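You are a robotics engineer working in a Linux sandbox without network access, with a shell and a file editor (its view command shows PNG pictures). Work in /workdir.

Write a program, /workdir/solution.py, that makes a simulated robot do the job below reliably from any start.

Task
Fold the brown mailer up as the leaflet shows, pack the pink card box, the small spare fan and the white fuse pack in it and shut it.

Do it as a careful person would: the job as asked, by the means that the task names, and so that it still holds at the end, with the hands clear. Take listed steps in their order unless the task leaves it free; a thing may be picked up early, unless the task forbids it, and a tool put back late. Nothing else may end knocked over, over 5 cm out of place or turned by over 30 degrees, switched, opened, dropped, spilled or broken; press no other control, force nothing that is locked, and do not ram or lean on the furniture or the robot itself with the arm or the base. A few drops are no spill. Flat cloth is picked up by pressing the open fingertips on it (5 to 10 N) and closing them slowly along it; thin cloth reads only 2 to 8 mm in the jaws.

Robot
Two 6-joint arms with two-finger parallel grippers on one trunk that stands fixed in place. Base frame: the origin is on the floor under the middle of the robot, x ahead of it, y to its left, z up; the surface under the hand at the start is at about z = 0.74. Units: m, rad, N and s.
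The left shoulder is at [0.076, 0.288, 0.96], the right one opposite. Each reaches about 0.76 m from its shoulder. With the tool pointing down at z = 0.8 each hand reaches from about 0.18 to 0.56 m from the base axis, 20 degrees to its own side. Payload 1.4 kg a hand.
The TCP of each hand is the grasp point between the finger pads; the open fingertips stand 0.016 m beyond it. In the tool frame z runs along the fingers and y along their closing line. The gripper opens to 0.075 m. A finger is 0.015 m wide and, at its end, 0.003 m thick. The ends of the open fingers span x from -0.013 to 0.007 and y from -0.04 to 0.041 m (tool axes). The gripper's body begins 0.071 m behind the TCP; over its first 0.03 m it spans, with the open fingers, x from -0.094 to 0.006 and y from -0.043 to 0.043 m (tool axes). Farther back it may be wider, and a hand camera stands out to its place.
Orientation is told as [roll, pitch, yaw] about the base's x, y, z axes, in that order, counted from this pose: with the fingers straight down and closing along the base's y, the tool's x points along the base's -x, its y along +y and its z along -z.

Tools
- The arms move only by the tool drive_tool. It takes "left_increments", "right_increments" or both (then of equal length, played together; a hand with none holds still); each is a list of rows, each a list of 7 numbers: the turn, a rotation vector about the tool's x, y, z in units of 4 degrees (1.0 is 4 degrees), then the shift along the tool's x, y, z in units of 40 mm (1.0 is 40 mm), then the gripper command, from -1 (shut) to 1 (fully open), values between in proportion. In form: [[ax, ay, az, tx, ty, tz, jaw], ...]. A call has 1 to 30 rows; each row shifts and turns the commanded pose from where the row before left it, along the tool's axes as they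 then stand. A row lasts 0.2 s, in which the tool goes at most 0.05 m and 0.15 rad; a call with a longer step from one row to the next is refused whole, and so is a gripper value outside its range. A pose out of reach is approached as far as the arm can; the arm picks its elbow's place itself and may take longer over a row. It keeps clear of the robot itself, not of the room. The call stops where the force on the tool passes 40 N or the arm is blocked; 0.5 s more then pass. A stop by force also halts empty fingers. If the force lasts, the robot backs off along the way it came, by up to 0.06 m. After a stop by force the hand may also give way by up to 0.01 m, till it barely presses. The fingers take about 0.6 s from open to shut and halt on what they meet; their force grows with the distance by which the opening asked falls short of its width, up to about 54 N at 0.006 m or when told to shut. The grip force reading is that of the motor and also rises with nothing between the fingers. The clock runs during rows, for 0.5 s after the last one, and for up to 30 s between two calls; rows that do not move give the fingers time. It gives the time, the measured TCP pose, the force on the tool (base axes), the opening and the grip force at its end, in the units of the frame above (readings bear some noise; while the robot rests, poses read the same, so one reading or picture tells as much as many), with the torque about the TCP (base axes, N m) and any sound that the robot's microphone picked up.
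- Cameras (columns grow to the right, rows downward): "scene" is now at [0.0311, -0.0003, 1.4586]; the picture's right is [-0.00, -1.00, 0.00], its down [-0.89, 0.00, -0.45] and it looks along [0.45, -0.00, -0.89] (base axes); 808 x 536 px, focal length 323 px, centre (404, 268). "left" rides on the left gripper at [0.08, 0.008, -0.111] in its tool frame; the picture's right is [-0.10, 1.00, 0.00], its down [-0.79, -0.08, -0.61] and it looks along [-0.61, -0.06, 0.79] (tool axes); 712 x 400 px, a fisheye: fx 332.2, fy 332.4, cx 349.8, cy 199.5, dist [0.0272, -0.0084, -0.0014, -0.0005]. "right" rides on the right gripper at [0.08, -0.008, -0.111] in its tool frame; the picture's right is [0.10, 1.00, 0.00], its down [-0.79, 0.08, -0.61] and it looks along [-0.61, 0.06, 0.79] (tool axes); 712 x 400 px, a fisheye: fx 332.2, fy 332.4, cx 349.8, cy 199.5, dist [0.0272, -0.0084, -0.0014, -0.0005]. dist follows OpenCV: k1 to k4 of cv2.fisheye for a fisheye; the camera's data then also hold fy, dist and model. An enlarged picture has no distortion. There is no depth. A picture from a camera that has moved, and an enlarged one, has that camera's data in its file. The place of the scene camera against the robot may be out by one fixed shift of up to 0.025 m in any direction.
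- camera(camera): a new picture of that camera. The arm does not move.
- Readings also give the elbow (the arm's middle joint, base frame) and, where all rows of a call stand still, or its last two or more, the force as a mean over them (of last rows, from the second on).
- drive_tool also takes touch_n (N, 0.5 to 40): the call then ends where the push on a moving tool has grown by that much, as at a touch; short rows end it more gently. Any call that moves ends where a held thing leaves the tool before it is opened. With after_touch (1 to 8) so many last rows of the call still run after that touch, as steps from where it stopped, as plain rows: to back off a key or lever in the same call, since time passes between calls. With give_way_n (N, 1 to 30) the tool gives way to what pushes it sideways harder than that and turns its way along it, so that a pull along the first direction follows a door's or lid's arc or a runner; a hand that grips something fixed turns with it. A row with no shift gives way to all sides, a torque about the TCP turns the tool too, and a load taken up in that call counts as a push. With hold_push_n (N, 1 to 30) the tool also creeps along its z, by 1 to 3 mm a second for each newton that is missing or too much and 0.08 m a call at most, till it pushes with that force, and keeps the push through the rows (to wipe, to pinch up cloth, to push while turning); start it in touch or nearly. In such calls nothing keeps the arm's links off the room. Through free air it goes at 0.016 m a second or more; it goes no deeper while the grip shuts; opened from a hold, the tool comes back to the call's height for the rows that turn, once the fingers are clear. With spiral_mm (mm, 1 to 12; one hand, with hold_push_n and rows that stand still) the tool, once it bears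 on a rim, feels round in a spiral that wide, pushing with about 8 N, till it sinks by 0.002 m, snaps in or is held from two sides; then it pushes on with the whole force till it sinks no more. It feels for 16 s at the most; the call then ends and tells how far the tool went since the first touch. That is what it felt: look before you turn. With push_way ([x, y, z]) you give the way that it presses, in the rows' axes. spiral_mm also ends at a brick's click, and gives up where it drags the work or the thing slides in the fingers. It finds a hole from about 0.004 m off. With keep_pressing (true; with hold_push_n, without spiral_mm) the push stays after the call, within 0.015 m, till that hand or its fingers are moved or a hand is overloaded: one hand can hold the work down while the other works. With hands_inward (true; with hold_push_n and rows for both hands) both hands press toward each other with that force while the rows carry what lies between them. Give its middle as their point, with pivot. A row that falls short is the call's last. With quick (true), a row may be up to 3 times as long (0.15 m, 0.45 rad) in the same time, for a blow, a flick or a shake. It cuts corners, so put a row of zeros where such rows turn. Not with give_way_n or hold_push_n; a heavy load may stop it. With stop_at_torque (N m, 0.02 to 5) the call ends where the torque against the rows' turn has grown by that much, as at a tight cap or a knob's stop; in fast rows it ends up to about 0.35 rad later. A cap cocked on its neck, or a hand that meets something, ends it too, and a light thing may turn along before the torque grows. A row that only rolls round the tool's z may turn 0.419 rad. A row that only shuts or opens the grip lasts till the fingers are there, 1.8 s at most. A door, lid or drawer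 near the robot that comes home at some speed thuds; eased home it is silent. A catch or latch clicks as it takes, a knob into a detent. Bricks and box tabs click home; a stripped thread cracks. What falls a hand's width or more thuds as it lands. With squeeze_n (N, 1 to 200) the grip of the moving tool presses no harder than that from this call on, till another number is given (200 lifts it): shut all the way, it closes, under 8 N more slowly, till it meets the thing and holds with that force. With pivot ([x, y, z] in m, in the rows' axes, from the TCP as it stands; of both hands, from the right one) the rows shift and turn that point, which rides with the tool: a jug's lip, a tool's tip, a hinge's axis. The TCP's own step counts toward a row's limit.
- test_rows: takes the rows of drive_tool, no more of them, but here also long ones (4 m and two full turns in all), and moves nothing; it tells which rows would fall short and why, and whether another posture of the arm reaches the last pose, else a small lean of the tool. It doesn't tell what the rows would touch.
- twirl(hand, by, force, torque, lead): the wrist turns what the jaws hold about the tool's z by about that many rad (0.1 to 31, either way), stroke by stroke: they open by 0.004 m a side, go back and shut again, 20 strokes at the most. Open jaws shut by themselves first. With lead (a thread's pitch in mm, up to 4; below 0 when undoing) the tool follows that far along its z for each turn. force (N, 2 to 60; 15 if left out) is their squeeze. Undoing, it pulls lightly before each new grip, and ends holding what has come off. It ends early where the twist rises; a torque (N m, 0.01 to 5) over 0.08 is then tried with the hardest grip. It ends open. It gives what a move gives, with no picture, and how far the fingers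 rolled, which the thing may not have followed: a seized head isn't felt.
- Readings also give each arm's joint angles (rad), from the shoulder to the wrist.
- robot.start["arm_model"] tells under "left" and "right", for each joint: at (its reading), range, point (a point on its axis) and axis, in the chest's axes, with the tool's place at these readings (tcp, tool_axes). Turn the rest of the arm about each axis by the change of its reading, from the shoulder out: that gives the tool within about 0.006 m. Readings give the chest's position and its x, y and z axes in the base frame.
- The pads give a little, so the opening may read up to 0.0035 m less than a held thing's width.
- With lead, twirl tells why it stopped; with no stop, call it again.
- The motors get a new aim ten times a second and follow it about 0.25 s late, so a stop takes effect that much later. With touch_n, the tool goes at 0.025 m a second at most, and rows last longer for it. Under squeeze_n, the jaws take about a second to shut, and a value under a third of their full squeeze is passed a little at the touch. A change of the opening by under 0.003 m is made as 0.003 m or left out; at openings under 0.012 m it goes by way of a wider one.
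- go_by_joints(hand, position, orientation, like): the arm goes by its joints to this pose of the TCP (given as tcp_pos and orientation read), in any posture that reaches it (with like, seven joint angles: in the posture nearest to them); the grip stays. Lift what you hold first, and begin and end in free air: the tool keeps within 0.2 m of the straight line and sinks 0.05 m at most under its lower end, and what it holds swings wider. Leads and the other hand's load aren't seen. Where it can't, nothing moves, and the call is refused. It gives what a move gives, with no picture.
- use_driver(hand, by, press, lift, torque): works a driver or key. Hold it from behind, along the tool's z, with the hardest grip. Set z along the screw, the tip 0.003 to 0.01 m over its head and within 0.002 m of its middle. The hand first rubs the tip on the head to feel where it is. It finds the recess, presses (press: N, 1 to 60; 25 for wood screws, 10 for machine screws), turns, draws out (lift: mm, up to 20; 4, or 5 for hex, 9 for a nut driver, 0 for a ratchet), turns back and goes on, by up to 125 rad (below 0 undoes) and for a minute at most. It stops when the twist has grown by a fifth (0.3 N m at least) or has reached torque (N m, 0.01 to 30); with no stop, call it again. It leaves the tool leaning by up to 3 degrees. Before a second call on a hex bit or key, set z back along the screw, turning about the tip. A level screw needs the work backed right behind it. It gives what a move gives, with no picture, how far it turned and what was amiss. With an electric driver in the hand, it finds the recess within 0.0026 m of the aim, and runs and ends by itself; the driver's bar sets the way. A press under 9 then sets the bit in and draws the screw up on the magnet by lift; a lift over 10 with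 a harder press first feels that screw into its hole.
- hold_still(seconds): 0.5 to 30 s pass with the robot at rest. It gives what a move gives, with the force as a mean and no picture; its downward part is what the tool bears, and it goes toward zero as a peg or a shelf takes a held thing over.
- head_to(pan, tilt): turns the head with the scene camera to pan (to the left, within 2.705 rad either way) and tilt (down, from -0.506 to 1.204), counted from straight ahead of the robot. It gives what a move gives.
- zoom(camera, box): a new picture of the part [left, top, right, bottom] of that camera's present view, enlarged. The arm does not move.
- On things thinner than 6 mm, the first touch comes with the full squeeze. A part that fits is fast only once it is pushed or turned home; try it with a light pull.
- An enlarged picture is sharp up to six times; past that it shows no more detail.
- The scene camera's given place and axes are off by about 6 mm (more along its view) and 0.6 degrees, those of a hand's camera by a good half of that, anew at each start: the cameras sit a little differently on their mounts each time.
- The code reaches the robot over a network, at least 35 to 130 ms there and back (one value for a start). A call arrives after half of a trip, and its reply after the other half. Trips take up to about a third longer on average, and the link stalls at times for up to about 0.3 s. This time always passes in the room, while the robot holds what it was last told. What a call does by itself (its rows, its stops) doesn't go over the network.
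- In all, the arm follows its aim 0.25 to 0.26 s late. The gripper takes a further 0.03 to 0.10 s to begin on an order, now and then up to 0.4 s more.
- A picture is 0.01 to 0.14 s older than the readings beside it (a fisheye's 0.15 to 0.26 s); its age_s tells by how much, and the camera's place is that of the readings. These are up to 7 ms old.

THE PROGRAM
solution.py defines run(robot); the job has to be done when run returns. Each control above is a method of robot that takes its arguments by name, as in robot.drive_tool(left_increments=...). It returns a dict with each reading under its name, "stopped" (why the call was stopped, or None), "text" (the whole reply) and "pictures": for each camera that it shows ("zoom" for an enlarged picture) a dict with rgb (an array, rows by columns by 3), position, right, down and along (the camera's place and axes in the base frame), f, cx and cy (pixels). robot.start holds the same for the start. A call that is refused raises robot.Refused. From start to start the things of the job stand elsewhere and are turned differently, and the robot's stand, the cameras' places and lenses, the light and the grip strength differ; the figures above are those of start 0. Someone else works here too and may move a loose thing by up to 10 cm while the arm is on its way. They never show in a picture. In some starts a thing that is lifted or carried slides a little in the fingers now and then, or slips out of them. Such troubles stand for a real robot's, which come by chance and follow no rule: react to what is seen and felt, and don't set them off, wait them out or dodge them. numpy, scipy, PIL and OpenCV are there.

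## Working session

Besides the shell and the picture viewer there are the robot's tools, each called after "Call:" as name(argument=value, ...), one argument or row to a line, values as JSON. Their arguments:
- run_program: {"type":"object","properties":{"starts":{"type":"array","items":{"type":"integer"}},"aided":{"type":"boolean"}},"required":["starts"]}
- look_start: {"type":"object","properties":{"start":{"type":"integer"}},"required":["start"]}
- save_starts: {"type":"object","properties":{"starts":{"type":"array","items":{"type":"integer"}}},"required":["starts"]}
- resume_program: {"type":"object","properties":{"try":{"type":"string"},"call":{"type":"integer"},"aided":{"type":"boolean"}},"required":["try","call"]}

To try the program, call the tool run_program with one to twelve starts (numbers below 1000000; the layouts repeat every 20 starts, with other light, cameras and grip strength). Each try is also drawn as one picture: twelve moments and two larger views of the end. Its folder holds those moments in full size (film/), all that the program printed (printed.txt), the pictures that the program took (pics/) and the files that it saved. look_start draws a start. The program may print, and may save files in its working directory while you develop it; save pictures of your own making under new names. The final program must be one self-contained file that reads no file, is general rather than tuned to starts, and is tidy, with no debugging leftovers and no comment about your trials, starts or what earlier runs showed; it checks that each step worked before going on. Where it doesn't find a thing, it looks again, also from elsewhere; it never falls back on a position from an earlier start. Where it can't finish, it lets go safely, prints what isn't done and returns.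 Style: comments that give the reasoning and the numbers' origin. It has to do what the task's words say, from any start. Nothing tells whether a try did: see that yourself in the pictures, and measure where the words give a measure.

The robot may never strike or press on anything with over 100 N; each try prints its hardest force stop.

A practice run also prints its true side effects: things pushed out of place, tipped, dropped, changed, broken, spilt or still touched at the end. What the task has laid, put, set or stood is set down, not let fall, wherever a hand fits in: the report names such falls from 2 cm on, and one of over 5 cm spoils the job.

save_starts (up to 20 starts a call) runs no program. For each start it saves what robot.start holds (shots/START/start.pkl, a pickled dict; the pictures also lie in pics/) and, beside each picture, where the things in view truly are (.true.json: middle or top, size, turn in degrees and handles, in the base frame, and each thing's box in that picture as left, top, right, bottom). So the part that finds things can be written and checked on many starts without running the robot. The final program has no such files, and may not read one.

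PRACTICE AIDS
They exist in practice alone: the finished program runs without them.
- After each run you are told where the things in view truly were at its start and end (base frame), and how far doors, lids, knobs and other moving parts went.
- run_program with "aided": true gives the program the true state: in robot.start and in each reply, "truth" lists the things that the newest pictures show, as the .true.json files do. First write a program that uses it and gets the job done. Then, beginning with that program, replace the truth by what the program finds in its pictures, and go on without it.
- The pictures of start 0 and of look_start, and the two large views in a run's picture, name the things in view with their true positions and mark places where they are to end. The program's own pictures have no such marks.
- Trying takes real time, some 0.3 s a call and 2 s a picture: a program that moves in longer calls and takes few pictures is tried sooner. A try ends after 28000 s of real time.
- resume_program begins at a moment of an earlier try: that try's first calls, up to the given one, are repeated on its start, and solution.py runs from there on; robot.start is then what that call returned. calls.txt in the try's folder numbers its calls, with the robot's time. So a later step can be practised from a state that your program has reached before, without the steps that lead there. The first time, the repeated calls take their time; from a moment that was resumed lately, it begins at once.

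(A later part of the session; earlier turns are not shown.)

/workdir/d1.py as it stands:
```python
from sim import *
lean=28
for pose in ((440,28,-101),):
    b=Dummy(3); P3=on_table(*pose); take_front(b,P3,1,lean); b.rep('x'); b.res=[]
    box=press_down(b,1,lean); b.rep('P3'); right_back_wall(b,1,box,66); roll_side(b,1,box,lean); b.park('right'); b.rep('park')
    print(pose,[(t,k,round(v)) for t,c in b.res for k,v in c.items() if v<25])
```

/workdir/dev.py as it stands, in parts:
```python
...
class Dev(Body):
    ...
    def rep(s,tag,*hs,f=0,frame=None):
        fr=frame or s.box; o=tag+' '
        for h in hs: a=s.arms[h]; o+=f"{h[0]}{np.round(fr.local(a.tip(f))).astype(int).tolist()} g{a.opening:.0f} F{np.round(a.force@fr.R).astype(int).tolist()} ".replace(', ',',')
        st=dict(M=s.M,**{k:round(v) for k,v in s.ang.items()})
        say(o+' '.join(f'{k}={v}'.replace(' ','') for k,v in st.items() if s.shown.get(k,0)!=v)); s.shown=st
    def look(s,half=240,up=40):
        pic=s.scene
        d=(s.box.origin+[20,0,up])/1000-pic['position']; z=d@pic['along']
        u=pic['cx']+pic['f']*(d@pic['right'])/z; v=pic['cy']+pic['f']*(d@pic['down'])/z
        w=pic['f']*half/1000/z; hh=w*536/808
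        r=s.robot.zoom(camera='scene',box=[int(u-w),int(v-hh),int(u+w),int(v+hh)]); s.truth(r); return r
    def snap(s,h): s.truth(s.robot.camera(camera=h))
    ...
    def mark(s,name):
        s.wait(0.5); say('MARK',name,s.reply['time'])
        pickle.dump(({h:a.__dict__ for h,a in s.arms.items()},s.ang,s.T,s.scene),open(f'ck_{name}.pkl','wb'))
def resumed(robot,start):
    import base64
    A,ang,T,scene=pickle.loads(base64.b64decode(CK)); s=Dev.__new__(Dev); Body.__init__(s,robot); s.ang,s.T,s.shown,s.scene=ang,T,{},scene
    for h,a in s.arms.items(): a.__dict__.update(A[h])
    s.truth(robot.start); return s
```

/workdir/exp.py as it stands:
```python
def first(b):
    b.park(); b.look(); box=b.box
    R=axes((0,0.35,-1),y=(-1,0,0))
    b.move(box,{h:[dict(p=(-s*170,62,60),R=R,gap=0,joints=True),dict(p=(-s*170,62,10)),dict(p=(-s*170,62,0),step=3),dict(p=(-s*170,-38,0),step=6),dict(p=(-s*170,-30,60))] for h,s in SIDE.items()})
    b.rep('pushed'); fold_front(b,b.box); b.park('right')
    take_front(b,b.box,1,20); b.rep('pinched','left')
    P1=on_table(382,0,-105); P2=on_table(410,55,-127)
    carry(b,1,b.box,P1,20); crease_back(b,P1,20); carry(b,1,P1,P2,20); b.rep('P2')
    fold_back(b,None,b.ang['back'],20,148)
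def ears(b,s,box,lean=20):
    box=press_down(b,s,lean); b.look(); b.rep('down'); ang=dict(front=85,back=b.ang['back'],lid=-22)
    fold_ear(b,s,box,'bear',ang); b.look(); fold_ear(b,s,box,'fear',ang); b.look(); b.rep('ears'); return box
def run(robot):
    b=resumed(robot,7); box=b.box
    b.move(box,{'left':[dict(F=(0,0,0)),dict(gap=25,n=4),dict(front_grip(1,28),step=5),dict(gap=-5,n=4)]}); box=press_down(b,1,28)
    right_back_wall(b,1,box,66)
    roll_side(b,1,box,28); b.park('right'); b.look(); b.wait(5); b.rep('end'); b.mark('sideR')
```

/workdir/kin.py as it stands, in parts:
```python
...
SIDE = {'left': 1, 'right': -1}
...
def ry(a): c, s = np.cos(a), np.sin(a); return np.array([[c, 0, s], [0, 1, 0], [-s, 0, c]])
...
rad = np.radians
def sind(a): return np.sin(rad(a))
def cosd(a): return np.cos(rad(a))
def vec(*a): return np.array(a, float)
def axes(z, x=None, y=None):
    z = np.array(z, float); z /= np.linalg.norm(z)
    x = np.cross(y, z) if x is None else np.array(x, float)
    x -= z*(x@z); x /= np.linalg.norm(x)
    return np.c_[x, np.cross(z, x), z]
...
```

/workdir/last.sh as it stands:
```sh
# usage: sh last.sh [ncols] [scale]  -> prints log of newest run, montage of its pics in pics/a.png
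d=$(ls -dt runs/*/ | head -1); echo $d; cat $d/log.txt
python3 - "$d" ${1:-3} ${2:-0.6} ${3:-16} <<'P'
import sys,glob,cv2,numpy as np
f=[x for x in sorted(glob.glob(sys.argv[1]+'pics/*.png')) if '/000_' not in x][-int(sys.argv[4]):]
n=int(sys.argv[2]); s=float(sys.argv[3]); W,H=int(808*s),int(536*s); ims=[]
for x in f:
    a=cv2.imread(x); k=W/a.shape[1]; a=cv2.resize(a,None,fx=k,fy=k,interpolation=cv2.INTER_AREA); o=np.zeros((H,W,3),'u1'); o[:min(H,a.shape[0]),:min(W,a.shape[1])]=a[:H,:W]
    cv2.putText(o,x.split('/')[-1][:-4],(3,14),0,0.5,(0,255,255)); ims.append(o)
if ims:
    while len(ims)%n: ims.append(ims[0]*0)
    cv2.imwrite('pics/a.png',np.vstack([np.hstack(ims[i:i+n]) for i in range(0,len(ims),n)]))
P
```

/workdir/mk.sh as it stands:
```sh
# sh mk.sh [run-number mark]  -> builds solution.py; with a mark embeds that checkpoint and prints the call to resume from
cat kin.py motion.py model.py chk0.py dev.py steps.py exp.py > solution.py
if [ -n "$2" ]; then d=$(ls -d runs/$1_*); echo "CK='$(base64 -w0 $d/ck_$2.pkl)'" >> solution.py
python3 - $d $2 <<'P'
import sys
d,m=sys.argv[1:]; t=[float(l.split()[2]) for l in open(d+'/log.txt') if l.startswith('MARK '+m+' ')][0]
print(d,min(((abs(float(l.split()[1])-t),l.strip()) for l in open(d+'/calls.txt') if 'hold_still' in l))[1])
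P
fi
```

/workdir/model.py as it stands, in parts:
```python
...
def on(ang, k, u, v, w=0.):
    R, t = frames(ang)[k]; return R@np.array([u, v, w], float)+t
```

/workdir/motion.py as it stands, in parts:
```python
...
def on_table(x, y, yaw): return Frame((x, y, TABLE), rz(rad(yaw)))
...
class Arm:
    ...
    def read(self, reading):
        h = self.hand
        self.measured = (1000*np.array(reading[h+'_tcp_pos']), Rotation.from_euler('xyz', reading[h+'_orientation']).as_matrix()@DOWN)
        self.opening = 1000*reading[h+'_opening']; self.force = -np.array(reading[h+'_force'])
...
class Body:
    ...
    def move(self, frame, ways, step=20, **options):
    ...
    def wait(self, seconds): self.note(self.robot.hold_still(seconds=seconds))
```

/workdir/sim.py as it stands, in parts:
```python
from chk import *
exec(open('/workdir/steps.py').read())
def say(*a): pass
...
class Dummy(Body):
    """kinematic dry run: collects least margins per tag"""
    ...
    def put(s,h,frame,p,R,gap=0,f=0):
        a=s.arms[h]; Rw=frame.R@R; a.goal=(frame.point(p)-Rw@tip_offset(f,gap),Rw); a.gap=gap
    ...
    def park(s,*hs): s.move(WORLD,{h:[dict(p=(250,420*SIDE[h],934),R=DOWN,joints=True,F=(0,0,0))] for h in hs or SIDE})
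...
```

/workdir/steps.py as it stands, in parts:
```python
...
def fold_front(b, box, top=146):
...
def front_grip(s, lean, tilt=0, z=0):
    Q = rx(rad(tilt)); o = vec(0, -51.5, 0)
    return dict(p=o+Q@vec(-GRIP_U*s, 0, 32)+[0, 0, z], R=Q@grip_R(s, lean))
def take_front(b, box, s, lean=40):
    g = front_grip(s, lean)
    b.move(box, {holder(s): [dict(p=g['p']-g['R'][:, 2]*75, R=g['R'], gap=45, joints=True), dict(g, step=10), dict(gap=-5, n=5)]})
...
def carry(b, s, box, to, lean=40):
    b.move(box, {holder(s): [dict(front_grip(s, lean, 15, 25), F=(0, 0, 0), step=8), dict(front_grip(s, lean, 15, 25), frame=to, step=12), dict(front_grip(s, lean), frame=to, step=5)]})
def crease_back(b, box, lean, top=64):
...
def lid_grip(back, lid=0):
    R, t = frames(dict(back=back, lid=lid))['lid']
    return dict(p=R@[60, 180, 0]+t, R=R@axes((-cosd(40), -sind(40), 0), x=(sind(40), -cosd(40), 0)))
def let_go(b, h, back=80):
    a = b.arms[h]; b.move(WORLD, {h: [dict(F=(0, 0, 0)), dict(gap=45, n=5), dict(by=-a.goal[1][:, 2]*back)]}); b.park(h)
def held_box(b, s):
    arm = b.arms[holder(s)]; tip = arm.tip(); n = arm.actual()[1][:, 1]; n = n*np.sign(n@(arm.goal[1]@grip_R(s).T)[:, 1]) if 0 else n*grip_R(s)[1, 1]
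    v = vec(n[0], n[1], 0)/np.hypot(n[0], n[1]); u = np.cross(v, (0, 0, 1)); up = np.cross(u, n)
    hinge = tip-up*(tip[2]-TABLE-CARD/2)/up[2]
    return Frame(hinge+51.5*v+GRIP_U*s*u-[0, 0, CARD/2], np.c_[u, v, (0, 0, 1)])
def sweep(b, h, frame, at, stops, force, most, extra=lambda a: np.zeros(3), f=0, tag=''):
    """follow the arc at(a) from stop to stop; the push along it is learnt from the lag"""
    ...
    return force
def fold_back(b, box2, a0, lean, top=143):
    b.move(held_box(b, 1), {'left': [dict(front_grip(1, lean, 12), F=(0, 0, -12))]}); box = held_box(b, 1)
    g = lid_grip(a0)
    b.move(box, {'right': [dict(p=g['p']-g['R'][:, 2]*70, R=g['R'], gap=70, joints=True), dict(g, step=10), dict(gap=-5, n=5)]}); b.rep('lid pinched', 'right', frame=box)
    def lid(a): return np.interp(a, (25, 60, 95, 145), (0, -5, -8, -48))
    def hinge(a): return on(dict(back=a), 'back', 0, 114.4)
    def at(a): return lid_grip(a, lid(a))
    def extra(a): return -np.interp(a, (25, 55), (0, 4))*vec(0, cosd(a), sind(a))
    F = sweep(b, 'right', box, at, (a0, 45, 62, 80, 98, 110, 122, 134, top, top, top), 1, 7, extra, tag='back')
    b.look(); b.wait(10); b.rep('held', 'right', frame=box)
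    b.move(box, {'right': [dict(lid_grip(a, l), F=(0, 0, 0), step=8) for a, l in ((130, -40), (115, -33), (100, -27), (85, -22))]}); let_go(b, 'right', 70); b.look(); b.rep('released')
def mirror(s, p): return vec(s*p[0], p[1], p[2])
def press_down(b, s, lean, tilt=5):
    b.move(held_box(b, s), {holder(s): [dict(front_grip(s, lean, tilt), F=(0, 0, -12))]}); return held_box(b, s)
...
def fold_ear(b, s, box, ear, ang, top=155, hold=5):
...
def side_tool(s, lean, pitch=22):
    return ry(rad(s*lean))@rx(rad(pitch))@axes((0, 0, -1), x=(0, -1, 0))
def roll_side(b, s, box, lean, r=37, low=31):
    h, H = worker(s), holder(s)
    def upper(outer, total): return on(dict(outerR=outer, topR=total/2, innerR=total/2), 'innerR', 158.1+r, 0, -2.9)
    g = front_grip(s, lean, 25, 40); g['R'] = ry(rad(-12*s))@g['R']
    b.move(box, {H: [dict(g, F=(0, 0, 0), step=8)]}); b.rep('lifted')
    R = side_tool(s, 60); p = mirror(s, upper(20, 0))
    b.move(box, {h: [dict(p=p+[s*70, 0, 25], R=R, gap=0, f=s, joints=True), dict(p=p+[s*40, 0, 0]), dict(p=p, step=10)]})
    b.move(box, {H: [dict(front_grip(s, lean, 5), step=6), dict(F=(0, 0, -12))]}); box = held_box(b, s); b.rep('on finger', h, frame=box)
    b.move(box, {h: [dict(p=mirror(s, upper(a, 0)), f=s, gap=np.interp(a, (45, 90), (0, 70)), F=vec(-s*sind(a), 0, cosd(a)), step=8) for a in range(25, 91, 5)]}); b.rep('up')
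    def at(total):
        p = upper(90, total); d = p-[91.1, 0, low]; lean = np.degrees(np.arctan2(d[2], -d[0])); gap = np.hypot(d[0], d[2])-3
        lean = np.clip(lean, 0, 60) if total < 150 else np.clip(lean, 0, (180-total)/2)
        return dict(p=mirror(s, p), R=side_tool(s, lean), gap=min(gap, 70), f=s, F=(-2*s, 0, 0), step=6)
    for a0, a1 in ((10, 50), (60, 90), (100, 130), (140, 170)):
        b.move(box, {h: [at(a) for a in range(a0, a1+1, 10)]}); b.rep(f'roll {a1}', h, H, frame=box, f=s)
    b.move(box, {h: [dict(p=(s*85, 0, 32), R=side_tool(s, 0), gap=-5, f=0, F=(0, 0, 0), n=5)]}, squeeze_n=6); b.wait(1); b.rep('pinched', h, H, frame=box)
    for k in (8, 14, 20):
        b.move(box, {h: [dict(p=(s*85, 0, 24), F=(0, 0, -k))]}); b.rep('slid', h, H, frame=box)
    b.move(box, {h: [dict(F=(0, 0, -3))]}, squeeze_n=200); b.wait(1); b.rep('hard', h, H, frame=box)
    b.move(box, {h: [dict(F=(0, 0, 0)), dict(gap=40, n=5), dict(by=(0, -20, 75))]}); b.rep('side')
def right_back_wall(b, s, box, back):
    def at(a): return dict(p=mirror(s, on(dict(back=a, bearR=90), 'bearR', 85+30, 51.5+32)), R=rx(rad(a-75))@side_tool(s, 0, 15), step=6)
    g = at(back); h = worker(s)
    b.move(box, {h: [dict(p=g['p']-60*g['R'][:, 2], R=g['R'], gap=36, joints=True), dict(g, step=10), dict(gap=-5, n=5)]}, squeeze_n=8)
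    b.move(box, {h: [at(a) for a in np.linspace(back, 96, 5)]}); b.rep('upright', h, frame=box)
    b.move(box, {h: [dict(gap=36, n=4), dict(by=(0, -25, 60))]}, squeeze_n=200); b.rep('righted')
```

```bash
cd /workdir; python3 - <<'E'
s=open('/workdir/steps.py').read()
old=s[s.index("    g = front_grip(s, lean, 25, 40)"):s.index("    b.move(box, {H: [dict(front_grip(s, lean, 5), step=6)")]
new='''    R = side_tool(s, 60); p = mirror(s, upper(20, 0))
    b.move(box, {h: [dict(p=p+[s*70, 0, 25], R=R, gap=0, f=s, joints=True)]})
    g = front_grip(s, lean, 25, 40); g['R'] = ry(rad(-12*s))@g['R']
    b.move(box, {H: [dict(g, F=(0, 0, 0), step=8)]}); b.rep('lifted')
    b.move(box, {h: [dict(p=p+[s*40, 0, 0], f=s), dict(p=p, step=10)]})
'''
s=s.replace(old,new); open('/workdir/steps.py','w').write(s)
E
python3 d1.py; sh mk.sh 033 earsR
```

```text
(440, 28, -101) [('P3', 'jr', 19), ('upright', 'jr', 20), ('park', 'jr', 19)]
runs/033_start7 57 206.4 s hold_still
```

Call:
resume_program(
  try="033_start7",
  call=57,
  aided=true,
)

```text
start 7: the program ran to its end; ended at 278 s after 26 calls; force stops 0; side effects: spares box front is still touched; picture: runs/036_start7/film.png
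truly, at the start (base frame, m): brown mailer middle [0.471, -0.017, 0.741], turned -84.0 degrees; pink card box middle [0.396, -0.326, 0.748], turned 34.0 degrees; brown mailer inside top [0.475, -0.017, 0.743], turned -84.0 degrees; small spare fan middle [0.555, 0.193, 0.748], turned 56.0 degrees; white fuse pack middle [0.508, -0.331, 0.748], turned 91.0 degrees; brown mailer right front ear middle [0.401, -0.132, 0.741], turned to -0.0 degrees (shut 90.0, open 0.0); brown mailer right inner wall middle [0.49, -0.205, 0.741], turned to -0.0 degrees (shut 90.0, open 0.0); brown mailer right wall top middle [0.487, -0.171, 0.741], turned to -0.0 degrees (shut 90.0, open 0.0); brown mailer right outer wall middle [0.483, -0.136, 0.741], turned to -0.0 degrees (shut 90.0, open 0.0); brown mailer front wall middle [0.389, -0.026, 0.741], turned to 0.0 degrees (shut 90.0, open 0.0); brown mailer right back ear middle [0.563, -0.116, 0.741], turned to 0.0 degrees (shut 90.0, open 0.0); brown mailer left inner wall middle [0.451, 0.171, 0.741], turned to -0.0 degrees (shut 90.0, open 0.0); brown mailer left front ear middle [0.379, 0.082, 0.741], turned to -0.0 degrees (shut 90.0, open 0.0); brown mailer back wall middle [0.554, -0.008, 0.741], turned to -0.0 degrees (shut 90.0, open 0.0); brown mailer left wall top middle [0.455, 0.137, 0.741], turned to -0.0 degrees (shut 90.0, open 0.0); brown mailer right lid wing middle [0.645, -0.1, 0.741], turned to 0.0 degrees (shut 90.0, open 0.0)
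truly, at the end (base frame, m): brown mailer middle [0.437, 0.027, 0.742], turned -102.0 degrees; pink card box middle [0.396, -0.326, 0.748], turned 34.0 degrees; brown mailer inside top [0.441, 0.026, 0.743], turned -102.0 degrees; small spare fan middle [0.59, 0.184, 0.748], turned 56.0 degrees; white fuse pack middle [0.508, -0.331, 0.748], turned 91.0 degrees; brown mailer left front ear middle [0.406, 0.143, 0.771], turned to -1.1 degrees (shut 90.0, open 0.0); brown mailer front wall middle [0.384, 0.038, 0.773], turned to 84.8 degrees (shut 90.0, open 0.0); brown mailer left outer wall middle [0.462, 0.144, 0.742], turned to 0.8 degrees (shut 90.0, open 0.0); brown mailer left wall top middle [0.469, 0.178, 0.742], turned to 1.1 degrees (shut 90.0, open 0.0); brown mailer left back ear middle [0.516, 0.12, 0.771], turned to -1.0 degrees (shut 90.0, open 0.0); brown mailer back wall middle [0.494, 0.015, 0.772], turned to 77.6 degrees (shut 90.0, open 0.0); brown mailer left inner wall middle [0.476, 0.211, 0.744], turned to 1.2 degrees (shut 90.0, open 0.0); brown mailer right front ear middle [0.389, -0.05, 0.773], turned to 89.9 degrees (shut 90.0, open 0.0); brown mailer left lid wing middle [0.547, 0.106, 0.845], turned to 0.2 degrees (shut 90.0, open 0.0); brown mailer lid middle [0.526, 0.008, 0.846], turned to -19.5 degrees (shut 90.0, open 0.0); brown mailer right inner wall middle [0.417, -0.071, 0.809], turned to 71.8 degrees (shut 90.0, open 0.0)
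truly, parts that move: brown mailer right front ear turns from 90 (shut) to 0 (open) degrees: -0 at the start, -0 to 104.9 on the way, 89.9 at the end; brown mailer right inner wall turns from 90 (shut) to 0 (open) degrees: -0 at the start, -0 to 122.6 on the way, 71.8 at the end; brown mailer right wall top turns from 90 (shut) to 0 (open) degrees: -0 at the start, -0.1 to 67.6 on the way, 35.4 at the end; brown mailer right outer wall turns from 90 (shut) to 0 (open) degrees: -0 at the start, -0 to 91.4 on the way, 51.5 at the end; brown mailer front wall turns from 90 (shut) to 0 (open) degrees: 0 at the start, 0 to 89.7 on the way, 84.8 at the end; brown mailer right back ear turns from 90 (shut) to 0 (open) degrees: 0 at the start, 0 to 98.8 on the way, 86.6 at the end; brown mailer left inner wall turns from 90 (shut) to 0 (open) degrees: -0 at the start, -0 to 1.4 on the way, 1.2 at the end; brown mailer left front ear turns from 90 (shut) to 0 (open) degrees: -0 at the start, -1.2 to -0 on the way, -1.1 at the end
```

```bash
cd /workdir; sh last.sh 1 1 1 | tail -32
```

```text
runs/036_start7/
upright r[84,19,29] g3 F[4,-4,0] M=(441,26,2,-102.0,2) fearR=90 front=86 bearR=90 fearL=-1 back=93 bearL=-1 lid=-20
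righted M=(441,26,1,-102.0,0) front=84 bearR=89 back=80
lifted M=(432,23,43,-102.0,14) front=58 innerL=1 fearL=0 back=78 topL=2 outerL=2
on finger r[191,4,31] g0 F[-2,-1,-1] M=(437,26,1,-102.0,0) innerR=7 topR=8 outerR=13 front=85 fearL=-1 back=76 topL=1 outerL=1
up M=(437,27,1,-102.0,0) innerR=5 topR=6 outerR=86
roll 50 r[57,1,100] g70 F[-4,1,-3] l[-55,-51,28] g2 F[-1,0,-14] fearR=98 innerR=13 topR=33 outerR=91 bearR=92 back=75
roll 90 r[45,3,76] g58 F[-3,1,0] l[-55,-51,28] g2 F[0,0,-14] M=(437,27,0,-102.0,0) fearR=105 innerR=17 topR=65 bearR=98 back=76
roll 130 r[48,3,51] g40 F[-7,4,-5] l[-55,-51,28] g2 F[0,0,-14] fearR=99 innerR=55 topR=68 bearR=99
roll 170 r[68,4,37] g17 F[-6,2,-4] l[-56,-51,28] g2 F[1,1,-14] fearR=93 innerR=105 topR=59 bearR=93
pinched r[82,6,37] g17 F[3,-2,-2] l[-56,-53,28] g2 F[1,0,-14] fearR=90 innerR=109 topR=57 outerR=89 bearR=89
slid r[82,3,26] g16 F[1,0,-9] l[-56,-53,28] g2 F[1,0,-13] innerR=113 outerR=90
slid r[83,-1,14] g16 F[2,-1,-11] l[-56,-53,28] g2 F[0,0,-15] innerR=115 topR=56 bearR=90 back=77
slid r[84,-6,3] g16 F[4,-3,-10] l[-56,-53,28] g2 F[1,1,-14] innerR=120 topR=54
hard r[85,-3,7] g8 F[1,-1,6] l[-55,-53,28] g2 F[0,0,-13] M=(437,27,1,-102.0,0) innerR=122 topR=57 back=78
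side innerR=72 topR=35 outerR=52 bearR=87
end 
MARK sideR 278.0
```

```bash
cd /workdir; python3 - <<'E'
s=open('/workdir/exp.py').read()
s=s[:s.index('def run')]+'''def run(robot):
    b=resumed(robot,7); box=b.box; s=1; h='right'; H='left'; lean=28; r=14
    b.move(box,{'left':[dict(F=(0,0,0)),dict(gap=25,n=4),dict(front_grip(1,28),step=5),dict(gap=-5,n=4)]}); box=press_down(b,1,28)
    right_back_wall(b,1,box,66)
    def upper(outer, top, r=r): return on(dict(outerR=outer, topR=top), 'innerR', 158.1+r, 0, -4.4)
    R = side_tool(s, 60); p = upper(20, 0, 37)
    b.move(box, {h: [dict(p=p+[s*70, 0, 25], R=R, gap=0, joints=True)]})
    g = front_grip(s, lean, 25, 40); g['R'] = ry(rad(-12*s))@g['R']
    b.move(box, {H: [dict(g, F=(0, 0, 0), step=8)]})
    b.move(box, {h: [dict(p=p+[s*40, 0, 0]), dict(p=p, step=10)]})
    b.move(box, {H: [dict(front_grip(s, lean, 5), step=6), dict(F=(0, 0, -12))]}); box = held_box(b, s); b.mark('under')
    b.move(box, {h: [dict(p=upper(a, 0, np.interp(a,(20,50),(37,r))), F=vec(-s*sind(a), 0, cosd(a)), step=8) for a in range(25, 91, 5)]}); b.snap('right'); b.rep('up',h,frame=box)
    for t in (30,50,70,90):
        b.move(box,{h:[dict(p=upper(90,a),F=3*vec(-cosd(a),0,-sind(a))+[-1,0,0],R=side_tool(1,np.interp(a,(0,90),(60,40))),step=5) for a in (t-10,t)]}); b.look(); b.rep(f't{t}',h,frame=box)
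    for F in (5,8,12):
        b.move(box,{h:[dict(F=(-2,0,-F))]}); b.wait(1); b.rep(f'F{F}',h,frame=box)
    b.look(90); b.move(box,{H:[dict(front_grip(1,lean,-8),F=(0,2,-12))]}); b.wait(2); b.rep('front up',h,H,frame=box); b.look(90); b.snap('left'); b.snap('right')
'''
open('/workdir/exp.py','w').write(s)
E
sh mk.sh 033 earsR
```

```text
runs/033_start7 57 206.4 s hold_still
```

Call:
resume_program(
  try="033_start7",
  call=57,
  aided=true,
)

```text
start 7: the program ran to its end; ended at 259 s after 32 calls; force stops 0; side effects: spares box front is still touched; spares box right roll is still touched; picture: runs/037_start7/film.png
truly, at the start (base frame, m): brown mailer middle [0.471, -0.017, 0.741], turned -84.0 degrees; pink card box middle [0.396, -0.326, 0.748], turned 34.0 degrees; brown mailer inside top [0.475, -0.017, 0.743], turned -84.0 degrees; small spare fan middle [0.555, 0.193, 0.748], turned 56.0 degrees; white fuse pack middle [0.508, -0.331, 0.748], turned 91.0 degrees; brown mailer right front ear middle [0.401, -0.132, 0.741], turned to -0.0 degrees (shut 90.0, open 0.0); brown mailer right inner wall middle [0.49, -0.205, 0.741], turned to -0.0 degrees (shut 90.0, open 0.0); brown mailer right wall top middle [0.487, -0.171, 0.741], turned to -0.0 degrees (shut 90.0, open 0.0); brown mailer right outer wall middle [0.483, -0.136, 0.741], turned to -0.0 degrees (shut 90.0, open 0.0); brown mailer front wall middle [0.389, -0.026, 0.741], turned to 0.0 degrees (shut 90.0, open 0.0); brown mailer right back ear middle [0.563, -0.116, 0.741], turned to 0.0 degrees (shut 90.0, open 0.0); brown mailer left inner wall middle [0.451, 0.171, 0.741], turned to -0.0 degrees (shut 90.0, open 0.0); brown mailer left front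 ear middle [0.379, 0.082, 0.741], turned to -0.0 degrees (shut 90.0, open 0.0); brown mailer back wall middle [0.554, -0.008, 0.741], turned to -0.0 degrees (shut 90.0, open 0.0); brown mailer left wall top middle [0.455, 0.137, 0.741], turned to -0.0 degrees (shut 90.0, open 0.0); brown mailer right lid wing middle [0.645, -0.1, 0.741], turned to 0.0 degrees (shut 90.0, open 0.0)
truly, at the end (base frame, m): brown mailer middle [0.445, 0.032, 0.744], turned -105.0 degrees; pink card box middle [0.396, -0.326, 0.748], turned 34.0 degrees; brown mailer inside top [0.449, 0.031, 0.745], turned -105.0 degrees; small spare fan middle [0.59, 0.184, 0.748], turned 56.0 degrees; white fuse pack middle [0.508, -0.331, 0.748], turned 91.0 degrees; brown mailer right wall top middle [0.426, -0.047, 0.808], turned to 65.8 degrees (shut 90.0, open 0.0); brown mailer right inner wall middle [0.435, -0.016, 0.819], turned to 1.5 degrees (shut 90.0, open 0.0); brown mailer left front ear middle [0.421, 0.149, 0.776], turned to -1.1 degrees (shut 90.0, open 0.0); brown mailer right outer wall middle [0.424, -0.052, 0.775], turned to 93.9 degrees (shut 90.0, open 0.0); brown mailer front wall middle [0.394, 0.045, 0.777], turned to 84.9 degrees (shut 90.0, open 0.0); brown mailer right front ear middle [0.388, -0.021, 0.776], turned to 149.5 degrees (shut 90.0, open 0.0); brown mailer right back ear middle [0.463, -0.054, 0.776], turned to 108.1 degrees (shut 90.0, open 0.0); brown mailer left outer wall middle [0.476, 0.148, 0.744], turned to 0.8 degrees (shut 90.0, open 0.0); brown mailer right lid wing middle [0.515, -0.091, 0.842], turned to 0.4 degrees (shut 90.0, open 0.0); brown mailer left wall top middle [0.485, 0.181, 0.745], turned to 1.1 degrees (shut 90.0, open 0.0);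 brown mailer back wall middle [0.503, 0.016, 0.772], turned to 75.5 degrees (shut 90.0, open 0.0)
truly, parts that move: brown mailer right front ear turns from 90 (shut) to 0 (open) degrees: -0 at the start, -0 to 159.2 on the way, 149.5 at the end; brown mailer right inner wall turns from 90 (shut) to 0 (open) degrees: -0 at the start, -0 to 6.8 on the way, 1.5 at the end; brown mailer right wall top turns from 90 (shut) to 0 (open) degrees: -0 at the start, -0.1 to 65.9 on the way, 65.8 at the end; brown mailer right outer wall turns from 90 (shut) to 0 (open) degrees: -0 at the start, -0 to 94.3 on the way, 93.9 at the end; brown mailer front wall turns from 90 (shut) to 0 (open) degrees: 0 at the start, 0 to 89.8 on the way, 84.9 at the end; brown mailer right back ear turns from 90 (shut) to 0 (open) degrees: 0 at the start, 0 to 108.1 on the way, 108.1 at the end; brown mailer left inner wall turns from 90 (shut) to 0 (open) degrees: -0 at the start, -0 to 1.4 on the way, 1.4 at the end; brown mailer left front ear turns from 90 (shut) to 0 (open) degrees: -0 at the start, -1.2 to -0 on the way, -1.1 at the end
```

```bash
cd /workdir; sh last.sh 3 0.8 6 | tail -32
```

```text
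runs/037_start7/
upright r[85,20,30] g3 F[3,-4,0] M=(440,26,2,-102.0,2) fearR=90 front=86 bearR=89 fearL=-1 back=93 bearL=-1 lid=-20
righted M=(440,26,1,-102.0,0) front=84 back=80
MARK under 238.2
up r[94,-1,84] g0 F[-2,1,0] M=(437,28,1,-101.0,0) innerR=3 topR=4 outerR=85 front=85 innerL=1 back=75 topL=1 outerL=1
t30 r[83,0,82] g0 F[-3,-1,1] M=(437,28,0,-101.0,0) fearR=102 innerR=6 topR=10 outerR=91 bearR=94
t50 r[85,1,73] g0 F[-6,0,1] fearR=123 innerR=2 topR=8 outerR=92 bearR=99
t70 r[82,1,72] g0 F[-8,2,-4] fearR=155 topR=11 outerR=94 bearR=106
t90 r[78,1,69] g0 F[-13,4,-10] fearR=159 topR=51 bearR=107
F5 r[78,0,68] g0 F[-11,2,-13] topR=53
F8 r[78,0,68] g0 F[-9,1,-16] M=(437,29,0,-101.0,0) topR=54
F12 r[78,-1,67] g0 F[-10,2,-19] topR=61
front up r[74,3,68] g0 F[-6,0,-16] l[-64,-40,30] g5 F[4,12,-18] M=(445,32,3,-105.0,2) fearR=150 topR=66 bearR=108 back=76
```

View /workdir/pics/a.png

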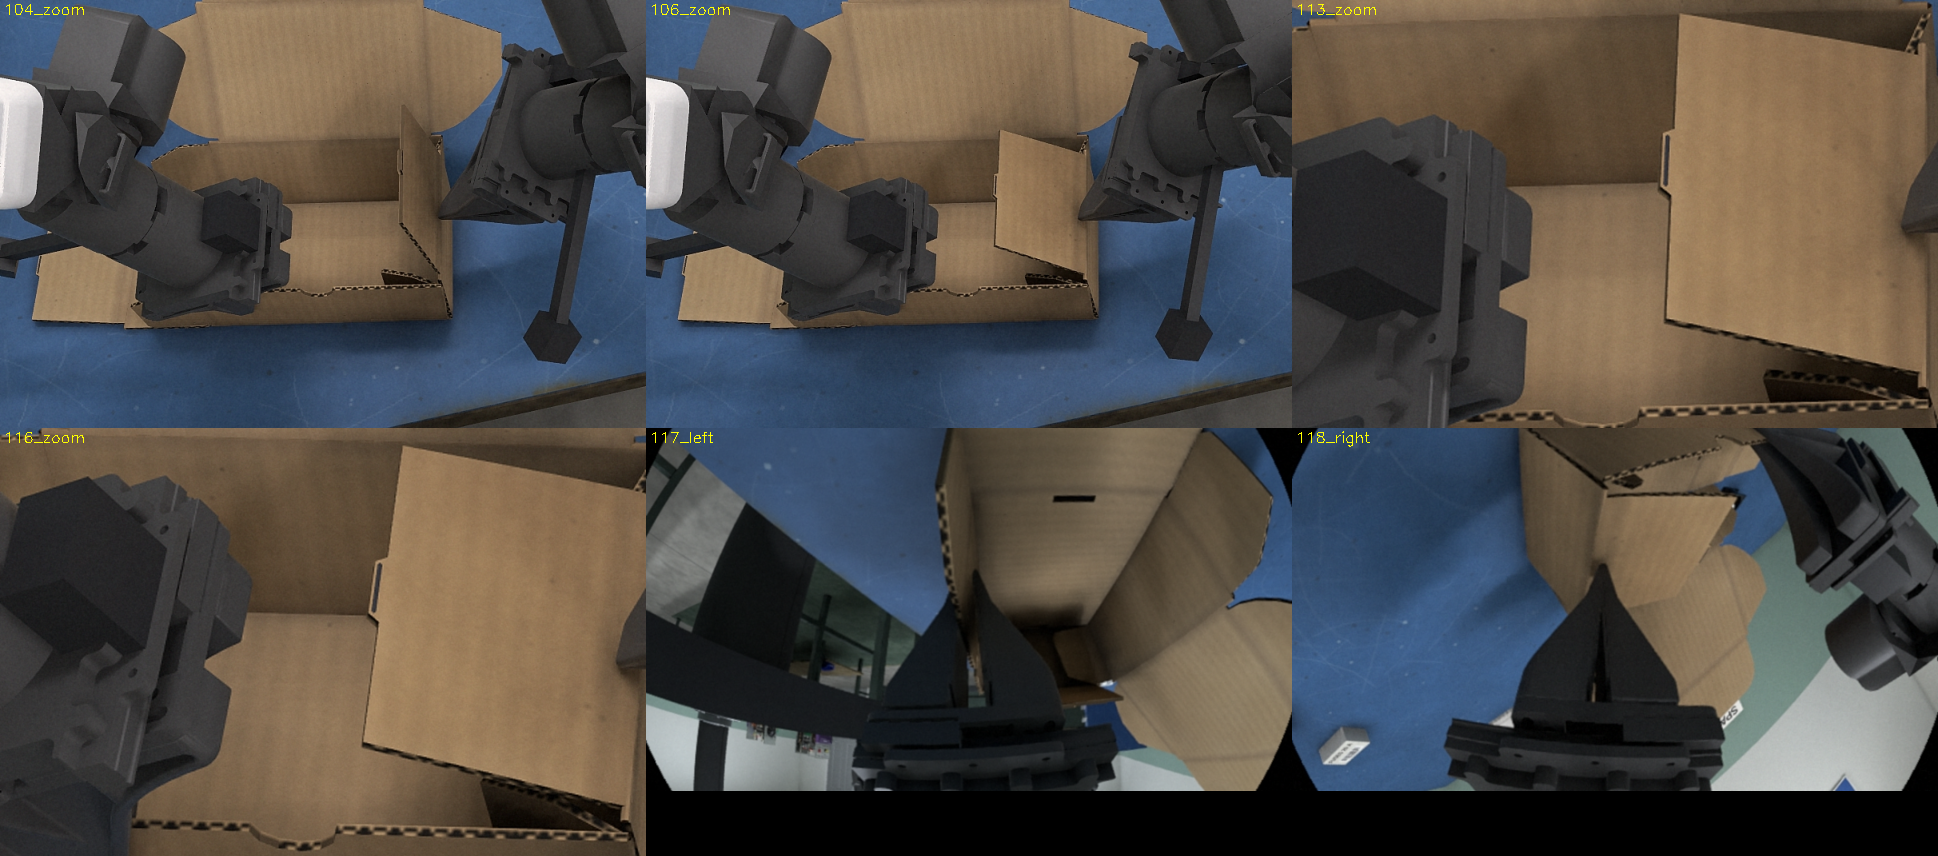

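```bash
cd /workdir; python3 - <<'E'
s=open('/workdir/exp.py').read()
s=s[:s.index('def run')]+'''def rest_of_roll(b,box,s=1,r=37,low=31):
    h='right'; H='left'
    def upper(outer, total): return on(dict(outerR=outer, topR=total/2, innerR=total/2), 'innerR', 158.1+r, 0, -2.9)
    b.move(box, {h: [dict(p=mirror(s, upper(a, 0)), f=s, gap=np.interp(a, (45, 90), (0, 70)), F=vec(-s*sind(a), 0, cosd(a)), step=8) for a in range(25, 91, 5)]}); b.rep('up')
    def at(total):
        p = upper(90, total); d = p-[92, 0, low]; lean = np.degrees(np.arctan2(d[2], -d[0])); gap = np.hypot(d[0], d[2])-3
        lean = np.clip(lean, 0, 60) if total < 150 else np.clip(lean, 0, (180-total)/2)
        return dict(p=mirror(s, p), R=side_tool(s, lean), gap=min(gap, 70), f=s, F=(-1*s, 0, -1.5), step=6)
    for a in range(20,181,20):
        b.move(box, {h: [at(a-10),at(a)]}); b.rep(f'roll {a}', h, frame=box, f=s)
    b.move(box, {h: [dict(gap=-5, F=(0, 0, 0), n=5)]}); b.wait(1); b.rep('pinched', h, H, frame=box)
    b.move(box, {h: [dict(gap=40, n=5), dict(by=(0, -20, 75))]}); b.look(); b.rep('side')
def run(robot):
    b=resumed(robot,7); box=held_box(b,1); b.look()
    if VAR=='A': b.move(box,{'left':[dict(front_grip(1,28,-10),F=(0,0,-12))]}); b.rep('front up')
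    else:
        b.move(box,{'left':[dict(front_grip(1,28,-10),F=(0,0,-12)),dict(front_grip(1,28,0),F=(0,0,0))]}); let_go(b,'left'); b.look(); b.rep('free')
        def g(a,l):
            w=lid_grip(a,l); return dict(p=mirror(-1,w['p']),R=np.diag([-1.,1,1])@w['R']@np.diag([1.,-1,1]))
        w=g(b.ang['back'],b.ang['lid'])
        b.move(box, {'left': [dict(p=w['p']-w['R'][:, 2]*70, R=w['R'], gap=70, joints=True), dict(w, step=10), dict(gap=-5, n=5),dict(g(92,-22),step=5),dict(F=(0,0,-8))]}); b.look(); b.rep('lid pinched')
    box=b.box; rest_of_roll(b,box)
VAR='A'
'''
open('/workdir/exp.py','w').write(s)
E
cat > d1.py <<'E'
from sim import *
exec(open('exp.py').read())
def resumed(r,s):
    global b
    b=Dummy(3); b.box=P=on_table(437,27,-101); take_front(b,P,1,28); b.put('right',P,(191,4,31),side_tool(1,60)); b.rep('x'); b.res=[]; b.ang=dict(back=76,lid=-20); return b
for VAR in 'AB':
    run(None); print([(t,k,round(v)) for t,c in b.res for k,v in c.items() if v<15])
E
python3 d1.py; sh mk.sh 037 under
```

```text
[]
[('lid pinched', 'jl', -157), ('lid pinched', 'standl', 0), ('up', 'jl', -109), ('roll 20', 'jl', -109), ('roll 40', 'jl', -109), ('roll 60', 'jl', -109), ('roll 80', 'jl', -109), ('roll 100', 'jl', -109), ('roll 120', 'jl', -109), ('roll 140', 'jl', -109), ('roll 160', 'jl', -109), ('roll 180', 'jl', -109), ('pinched', 'jl', -109), ('side', 'jl', -109)]
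runs/037_start7 67 238.2 s hold_still
```

Call:
resume_program(
  try="037_start7",
  call=67,
  aided=true,
)

```text
start 7: the program ran to its end; ended at 267 s after 16 calls; force stops 0; side effects: spares box front is still touched; spares box right inner is still touched; picture: runs/038_start7/film.png
truly, at the start (base frame, m): brown mailer middle [0.471, -0.017, 0.741], turned -84.0 degrees; pink card box middle [0.396, -0.326, 0.748], turned 34.0 degrees; brown mailer inside top [0.475, -0.017, 0.743], turned -84.0 degrees; small spare fan middle [0.555, 0.193, 0.748], turned 56.0 degrees; white fuse pack middle [0.508, -0.331, 0.748], turned 91.0 degrees; brown mailer right front ear middle [0.401, -0.132, 0.741], turned to -0.0 degrees (shut 90.0, open 0.0); brown mailer right inner wall middle [0.49, -0.205, 0.741], turned to -0.0 degrees (shut 90.0, open 0.0); brown mailer right wall top middle [0.487, -0.171, 0.741], turned to -0.0 degrees (shut 90.0, open 0.0); brown mailer right outer wall middle [0.483, -0.136, 0.741], turned to -0.0 degrees (shut 90.0, open 0.0); brown mailer front wall middle [0.389, -0.026, 0.741], turned to 0.0 degrees (shut 90.0, open 0.0); brown mailer right back ear middle [0.563, -0.116, 0.741], turned to 0.0 degrees (shut 90.0, open 0.0); brown mailer left inner wall middle [0.451, 0.171, 0.741], turned to -0.0 degrees (shut 90.0, open 0.0); brown mailer left front ear middle [0.379, 0.082, 0.741], turned to -0.0 degrees (shut 90.0, open 0.0); brown mailer back wall middle [0.554, -0.008, 0.741], turned to -0.0 degrees (shut 90.0, open 0.0); brown mailer left wall top middle [0.455, 0.137, 0.741], turned to -0.0 degrees (shut 90.0, open 0.0); brown mailer right lid wing middle [0.645, -0.1, 0.741], turned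 to 0.0 degrees (shut 90.0, open 0.0)
truly, at the end (base frame, m): brown mailer middle [0.442, 0.029, 0.743], turned -102.0 degrees; pink card box middle [0.396, -0.326, 0.748], turned 34.0 degrees; brown mailer inside top [0.446, 0.028, 0.744], turned -102.0 degrees; small spare fan middle [0.59, 0.184, 0.748], turned 56.0 degrees; white fuse pack middle [0.508, -0.331, 0.748], turned 91.0 degrees; brown mailer right inner wall middle [0.426, -0.049, 0.826], turned to 14.9 degrees (shut 90.0, open 0.0); brown mailer left front ear middle [0.416, 0.145, 0.774], turned to -1.1 degrees (shut 90.0, open 0.0); brown mailer right wall top middle [0.42, -0.075, 0.805], turned to 56.8 degrees (shut 90.0, open 0.0); brown mailer front wall middle [0.394, 0.04, 0.775], turned to 92.9 degrees (shut 90.0, open 0.0); brown mailer right front ear middle [0.397, -0.048, 0.772], turned to 90.3 degrees (shut 90.0, open 0.0); brown mailer right outer wall middle [0.421, -0.067, 0.773], turned to 71.6 degrees (shut 90.0, open 0.0); brown mailer left outer wall middle [0.467, 0.146, 0.743], turned to 0.9 degrees (shut 90.0, open 0.0); brown mailer right back ear middle [0.46, -0.064, 0.776], turned to 85.3 degrees (shut 90.0, open 0.0); brown mailer left wall top middle [0.475, 0.18, 0.744], turned to 1.1 degrees (shut 90.0, open 0.0); brown mailer left back ear middle [0.523, 0.121, 0.77], turned to -0.9 degrees (shut 90.0, open 0.0); brown mailer right lid wing middle [0.515, -0.089, 0.843], turned to 0.4 degrees (shut 90.0, open 0.0)
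truly, parts that move: brown mailer right front ear turns from 90 (shut) to 0 (open) degrees: -0 at the start, -0 to 90.4 on the way, 90.3 at the end; brown mailer right inner wall turns from 90 (shut) to 0 (open) degrees: -0 at the start, -0 to 25.3 on the way, 14.9 at the end; brown mailer right wall top turns from 90 (shut) to 0 (open) degrees: -0 at the start, -0.1 to 71.7 on the way, 56.8 at the end; brown mailer right outer wall turns from 90 (shut) to 0 (open) degrees: -0 at the start, -0 to 90.5 on the way, 71.6 at the end; brown mailer front wall turns from 90 (shut) to 0 (open) degrees: 0 at the start, 0 to 92.9 on the way, 92.9 at the end; brown mailer right back ear turns from 90 (shut) to 0 (open) degrees: 0 at the start, 0 to 96.5 on the way, 85.3 at the end; brown mailer left inner wall turns from 90 (shut) to 0 (open) degrees: -0 at the start, -0 to 1.4 on the way, 1.4 at the end; brown mailer left front ear turns from 90 (shut) to 0 (open) degrees: -0 at the start, -1.2 to -0 on the way, -1.1 at the end
```

```bash
cd /workdir; sh last.sh 3 0.8 6 | tail -32
```

```text
runs/038_start7/
front up M=(438,28,4,-101.0,4) fearR=90 innerR=9 topR=9 outerR=10 front=93 bearR=89 innerL=1 fearL=-1 back=75 topL=1 outerL=1 bearL=-1 lid=-20
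up M=(438,28,4,-102.0,4) innerR=5 topR=6 outerR=86
roll 20 r[81,0,97] g70 F[-5,2,-3] innerR=7 topR=10 outerR=90 bearR=90
roll 40 r[70,1,92] g70 F[-5,2,-4] innerR=11 topR=33
roll 60 r[57,1,87] g67 F[-3,1,-2] M=(438,28,4,-102.0,3) innerR=14 topR=54 bearR=93
roll 80 r[47,2,81] g62 F[-2,1,-1] M=(439,28,3,-102.0,3) innerR=15 topR=66 bearR=96 back=76
roll 100 r[46,4,72] g53 F[-4,1,-2] innerR=25 topR=67
roll 120 r[46,4,70] g47 F[-9,3,-12] M=(439,29,3,-102.0,3) topR=68
roll 140 r[48,4,69] g39 F[-10,6,-16] M=(440,29,2,-102.0,2) topR=67
roll 160 r[59,6,69] g26 F[-8,6,-18] 
roll 180 r[69,9,70] g12 F[-2,3,-21] M=(441,29,2,-102.0,2) innerR=24 topR=68
pinched r[79,11,69] g0 F[0,3,-17] l[-58,-47,30] g3 F[2,6,-12] M=(441,29,2,-102.0,1) innerR=20 topR=72
side M=(442,29,2,-102.0,1) innerR=15 topR=57 outerR=72 bearR=85
```

```bash
cd /workdir
python3 - <<'E'
s=open('/workdir/steps.py').read()
old=s[s.index("def fold_back"):s.index("def mirror")]
new='''def fold_back(b, a0, lean, top=160):
    b.move(held_box(b, 1), {'left': [dict(front_grip(1, lean, 22), F=(0, 0, -12))]}); box = held_box(b, 1)
    g = lid_grip(a0)
    b.move(box, {'right': [dict(p=g['p']-g['R'][:, 2]*70, R=g['R'], gap=70, joints=True), dict(g, step=10), dict(gap=-5, n=5)]}); b.rep('lid pinched', 'right', frame=box)
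    def lid(a): return np.interp(a, (25, 60, 95, 160), (0, -5, -8, -62))
    def at(a): return lid_grip(a, lid(a))
    def extra(a): return -np.interp(a, (25, 55), (0, 4))*vec(0, cosd(a), sind(a))
    F = sweep(b, 'right', box, at, (a0, 45, 62, 80, 98, 110, 122, 134, 145, 153, top, top, top), 1, 14, extra, tag='back')
    b.look(); b.wait(10); b.rep('held', 'right', frame=box)
    b.move(box, {'right': [dict(lid_grip(a, l), F=(0, 0, 0), step=8) for a, l in ((145, -52), (130, -40), (115, -25), (100, -5), (90, 8))]}); b.wait(4)
    b.move(box, {'right': [dict(lid_grip(90, -12), step=8)]}); let_go(b, 'right', 70); b.look(); b.rep('released')
'''
s=s.replace(old,new)
s=s.replace("d = p-[91.1, 0, low]","d = p-[92, 0, low]")
old=s[s.index("    b.move(box, {h: [dict(p=(s*85, 0, 32)"):s.index("def right_back_wall")]
new='''    b.move(box, {h: [dict(p=(s*85, 0, 30), R=side_tool(s, 0), gap=-5, f=0, F=(0, 0, -2), n=5)]}); b.wait(1); b.rep('pinched', h, H, frame=box)
    b.move(box, {h: [dict(F=(0, 0, 0)), dict(gap=40, n=5), dict(by=(0, -20, 75))]}); b.rep('side')
'''
s=s.replace(old,new)
s=s.replace("F=(-2*s, 0, 0), step=6)","F=(-s, 0, -1.5), step=6)").replace("front_grip(s, lean, 5), step=6","front_grip(s, lean, 3), step=6")
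open('/workdir/steps.py','w').write(s)
open('/workdir/exp.py','w').write('''def first(b):
    b.park(); b.look(); box=b.box
    R=axes((0,0.35,-1),y=(-1,0,0))
    b.move(box,{h:[dict(p=(-s*170,62,60),R=R,gap=0,joints=True),dict(p=(-s*170,62,10)),dict(p=(-s*170,62,0),step=3),dict(p=(-s*170,-38,0),step=6),dict(p=(-s*170,-30,60))] for h,s in SIDE.items()})
    b.rep('pushed'); fold_front(b,b.box); b.park('right')
    take_front(b,b.box,1,20); b.rep('pinched','left')
    P1=on_table(392,0,-105); P2=on_table(420,55,-127)
    carry(b,1,b.box,P1,20); crease_back(b,P1,20); carry(b,1,P1,P2,20); b.rep('P2'); b.mark('P2')
def second(b):
    fold_back(b,b.ang['back'],20)
    P3=on_table(455,30,-100); carry(b,1,held_box(b,1),P3,20); b.mark('walls')
def ears(b,s,lean=20):
    box=press_down(b,s,lean); b.look(); b.rep('down'); ang=dict(front=85,back=b.ang['back'],lid=-12)
    fold_ear(b,s,box,'bear',ang); b.look(); fold_ear(b,s,box,'fear',ang); b.look(); b.rep('ears'); return box
def run(robot):
    b=Dev(robot,7); first(b); second(b); box=ears(b,1); b.mark('earsR'); right_back_wall(b,1,box,b.ang['back'])
    roll_side(b,1,box,20); b.park('right'); b.look(); b.rep('end'); b.mark('sideR')
''')
E
cat > d1.py <<'E'
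from sim import *
exec(open('exp.py').read())
Dummy.mark=lambda s,n:s.rep(n)
b=Dummy(3); W=on_table(390,-28,-84); b.box=W; b.ang=dict(back=25)
take_front(b,W,1,20); b.rep('x'); P1=on_table(392,0,-105); P2=on_table(420,55,-127)
carry(b,1,b.box,P1,20); crease_back(b,P1,20); carry(b,1,P1,P2,20); b.rep('P2'); second(b); b.ang['back']=85; box=ears(b,1); right_back_wall(b,1,box,80); roll_side(b,1,box,20); b.park('right')
print([(t,k,round(v)) for t,c in b.res for k,v in c.items() if v<15])
E
python3 d1.py; sh mk.sh
```

```text
[('P2', 'jl', 11), ('lid pinched', 'jl', 10), ('lid pinched', 'jr', 14), ('back 45 f1.0 lag0', 'jl', 10), ('back 62 f1.0 lag-0', 'jl', 10), ('back 80 f1.0 lag0', 'jl', 10), ('back 98 f1.0 lag-0', 'jl', 10), ('back 110 f1.0 lag-0', 'jl', 10), ('back 122 f1.0 lag-0', 'jl', 10), ('back 134 f1.0 lag-0', 'jl', 10), ('back 145 f1.0 lag0', 'jl', 10), ('back 153 f1.0 lag-0', 'jl', 10), ('back 160 f1.0 lag0', 'jl', 10), ('back 160 f1.0 lag0', 'jl', 10), ('back 160 f1.0 lag0', 'jl', 10), ('released', 'jl', 10), ('walls', 'jl', 10)]
```

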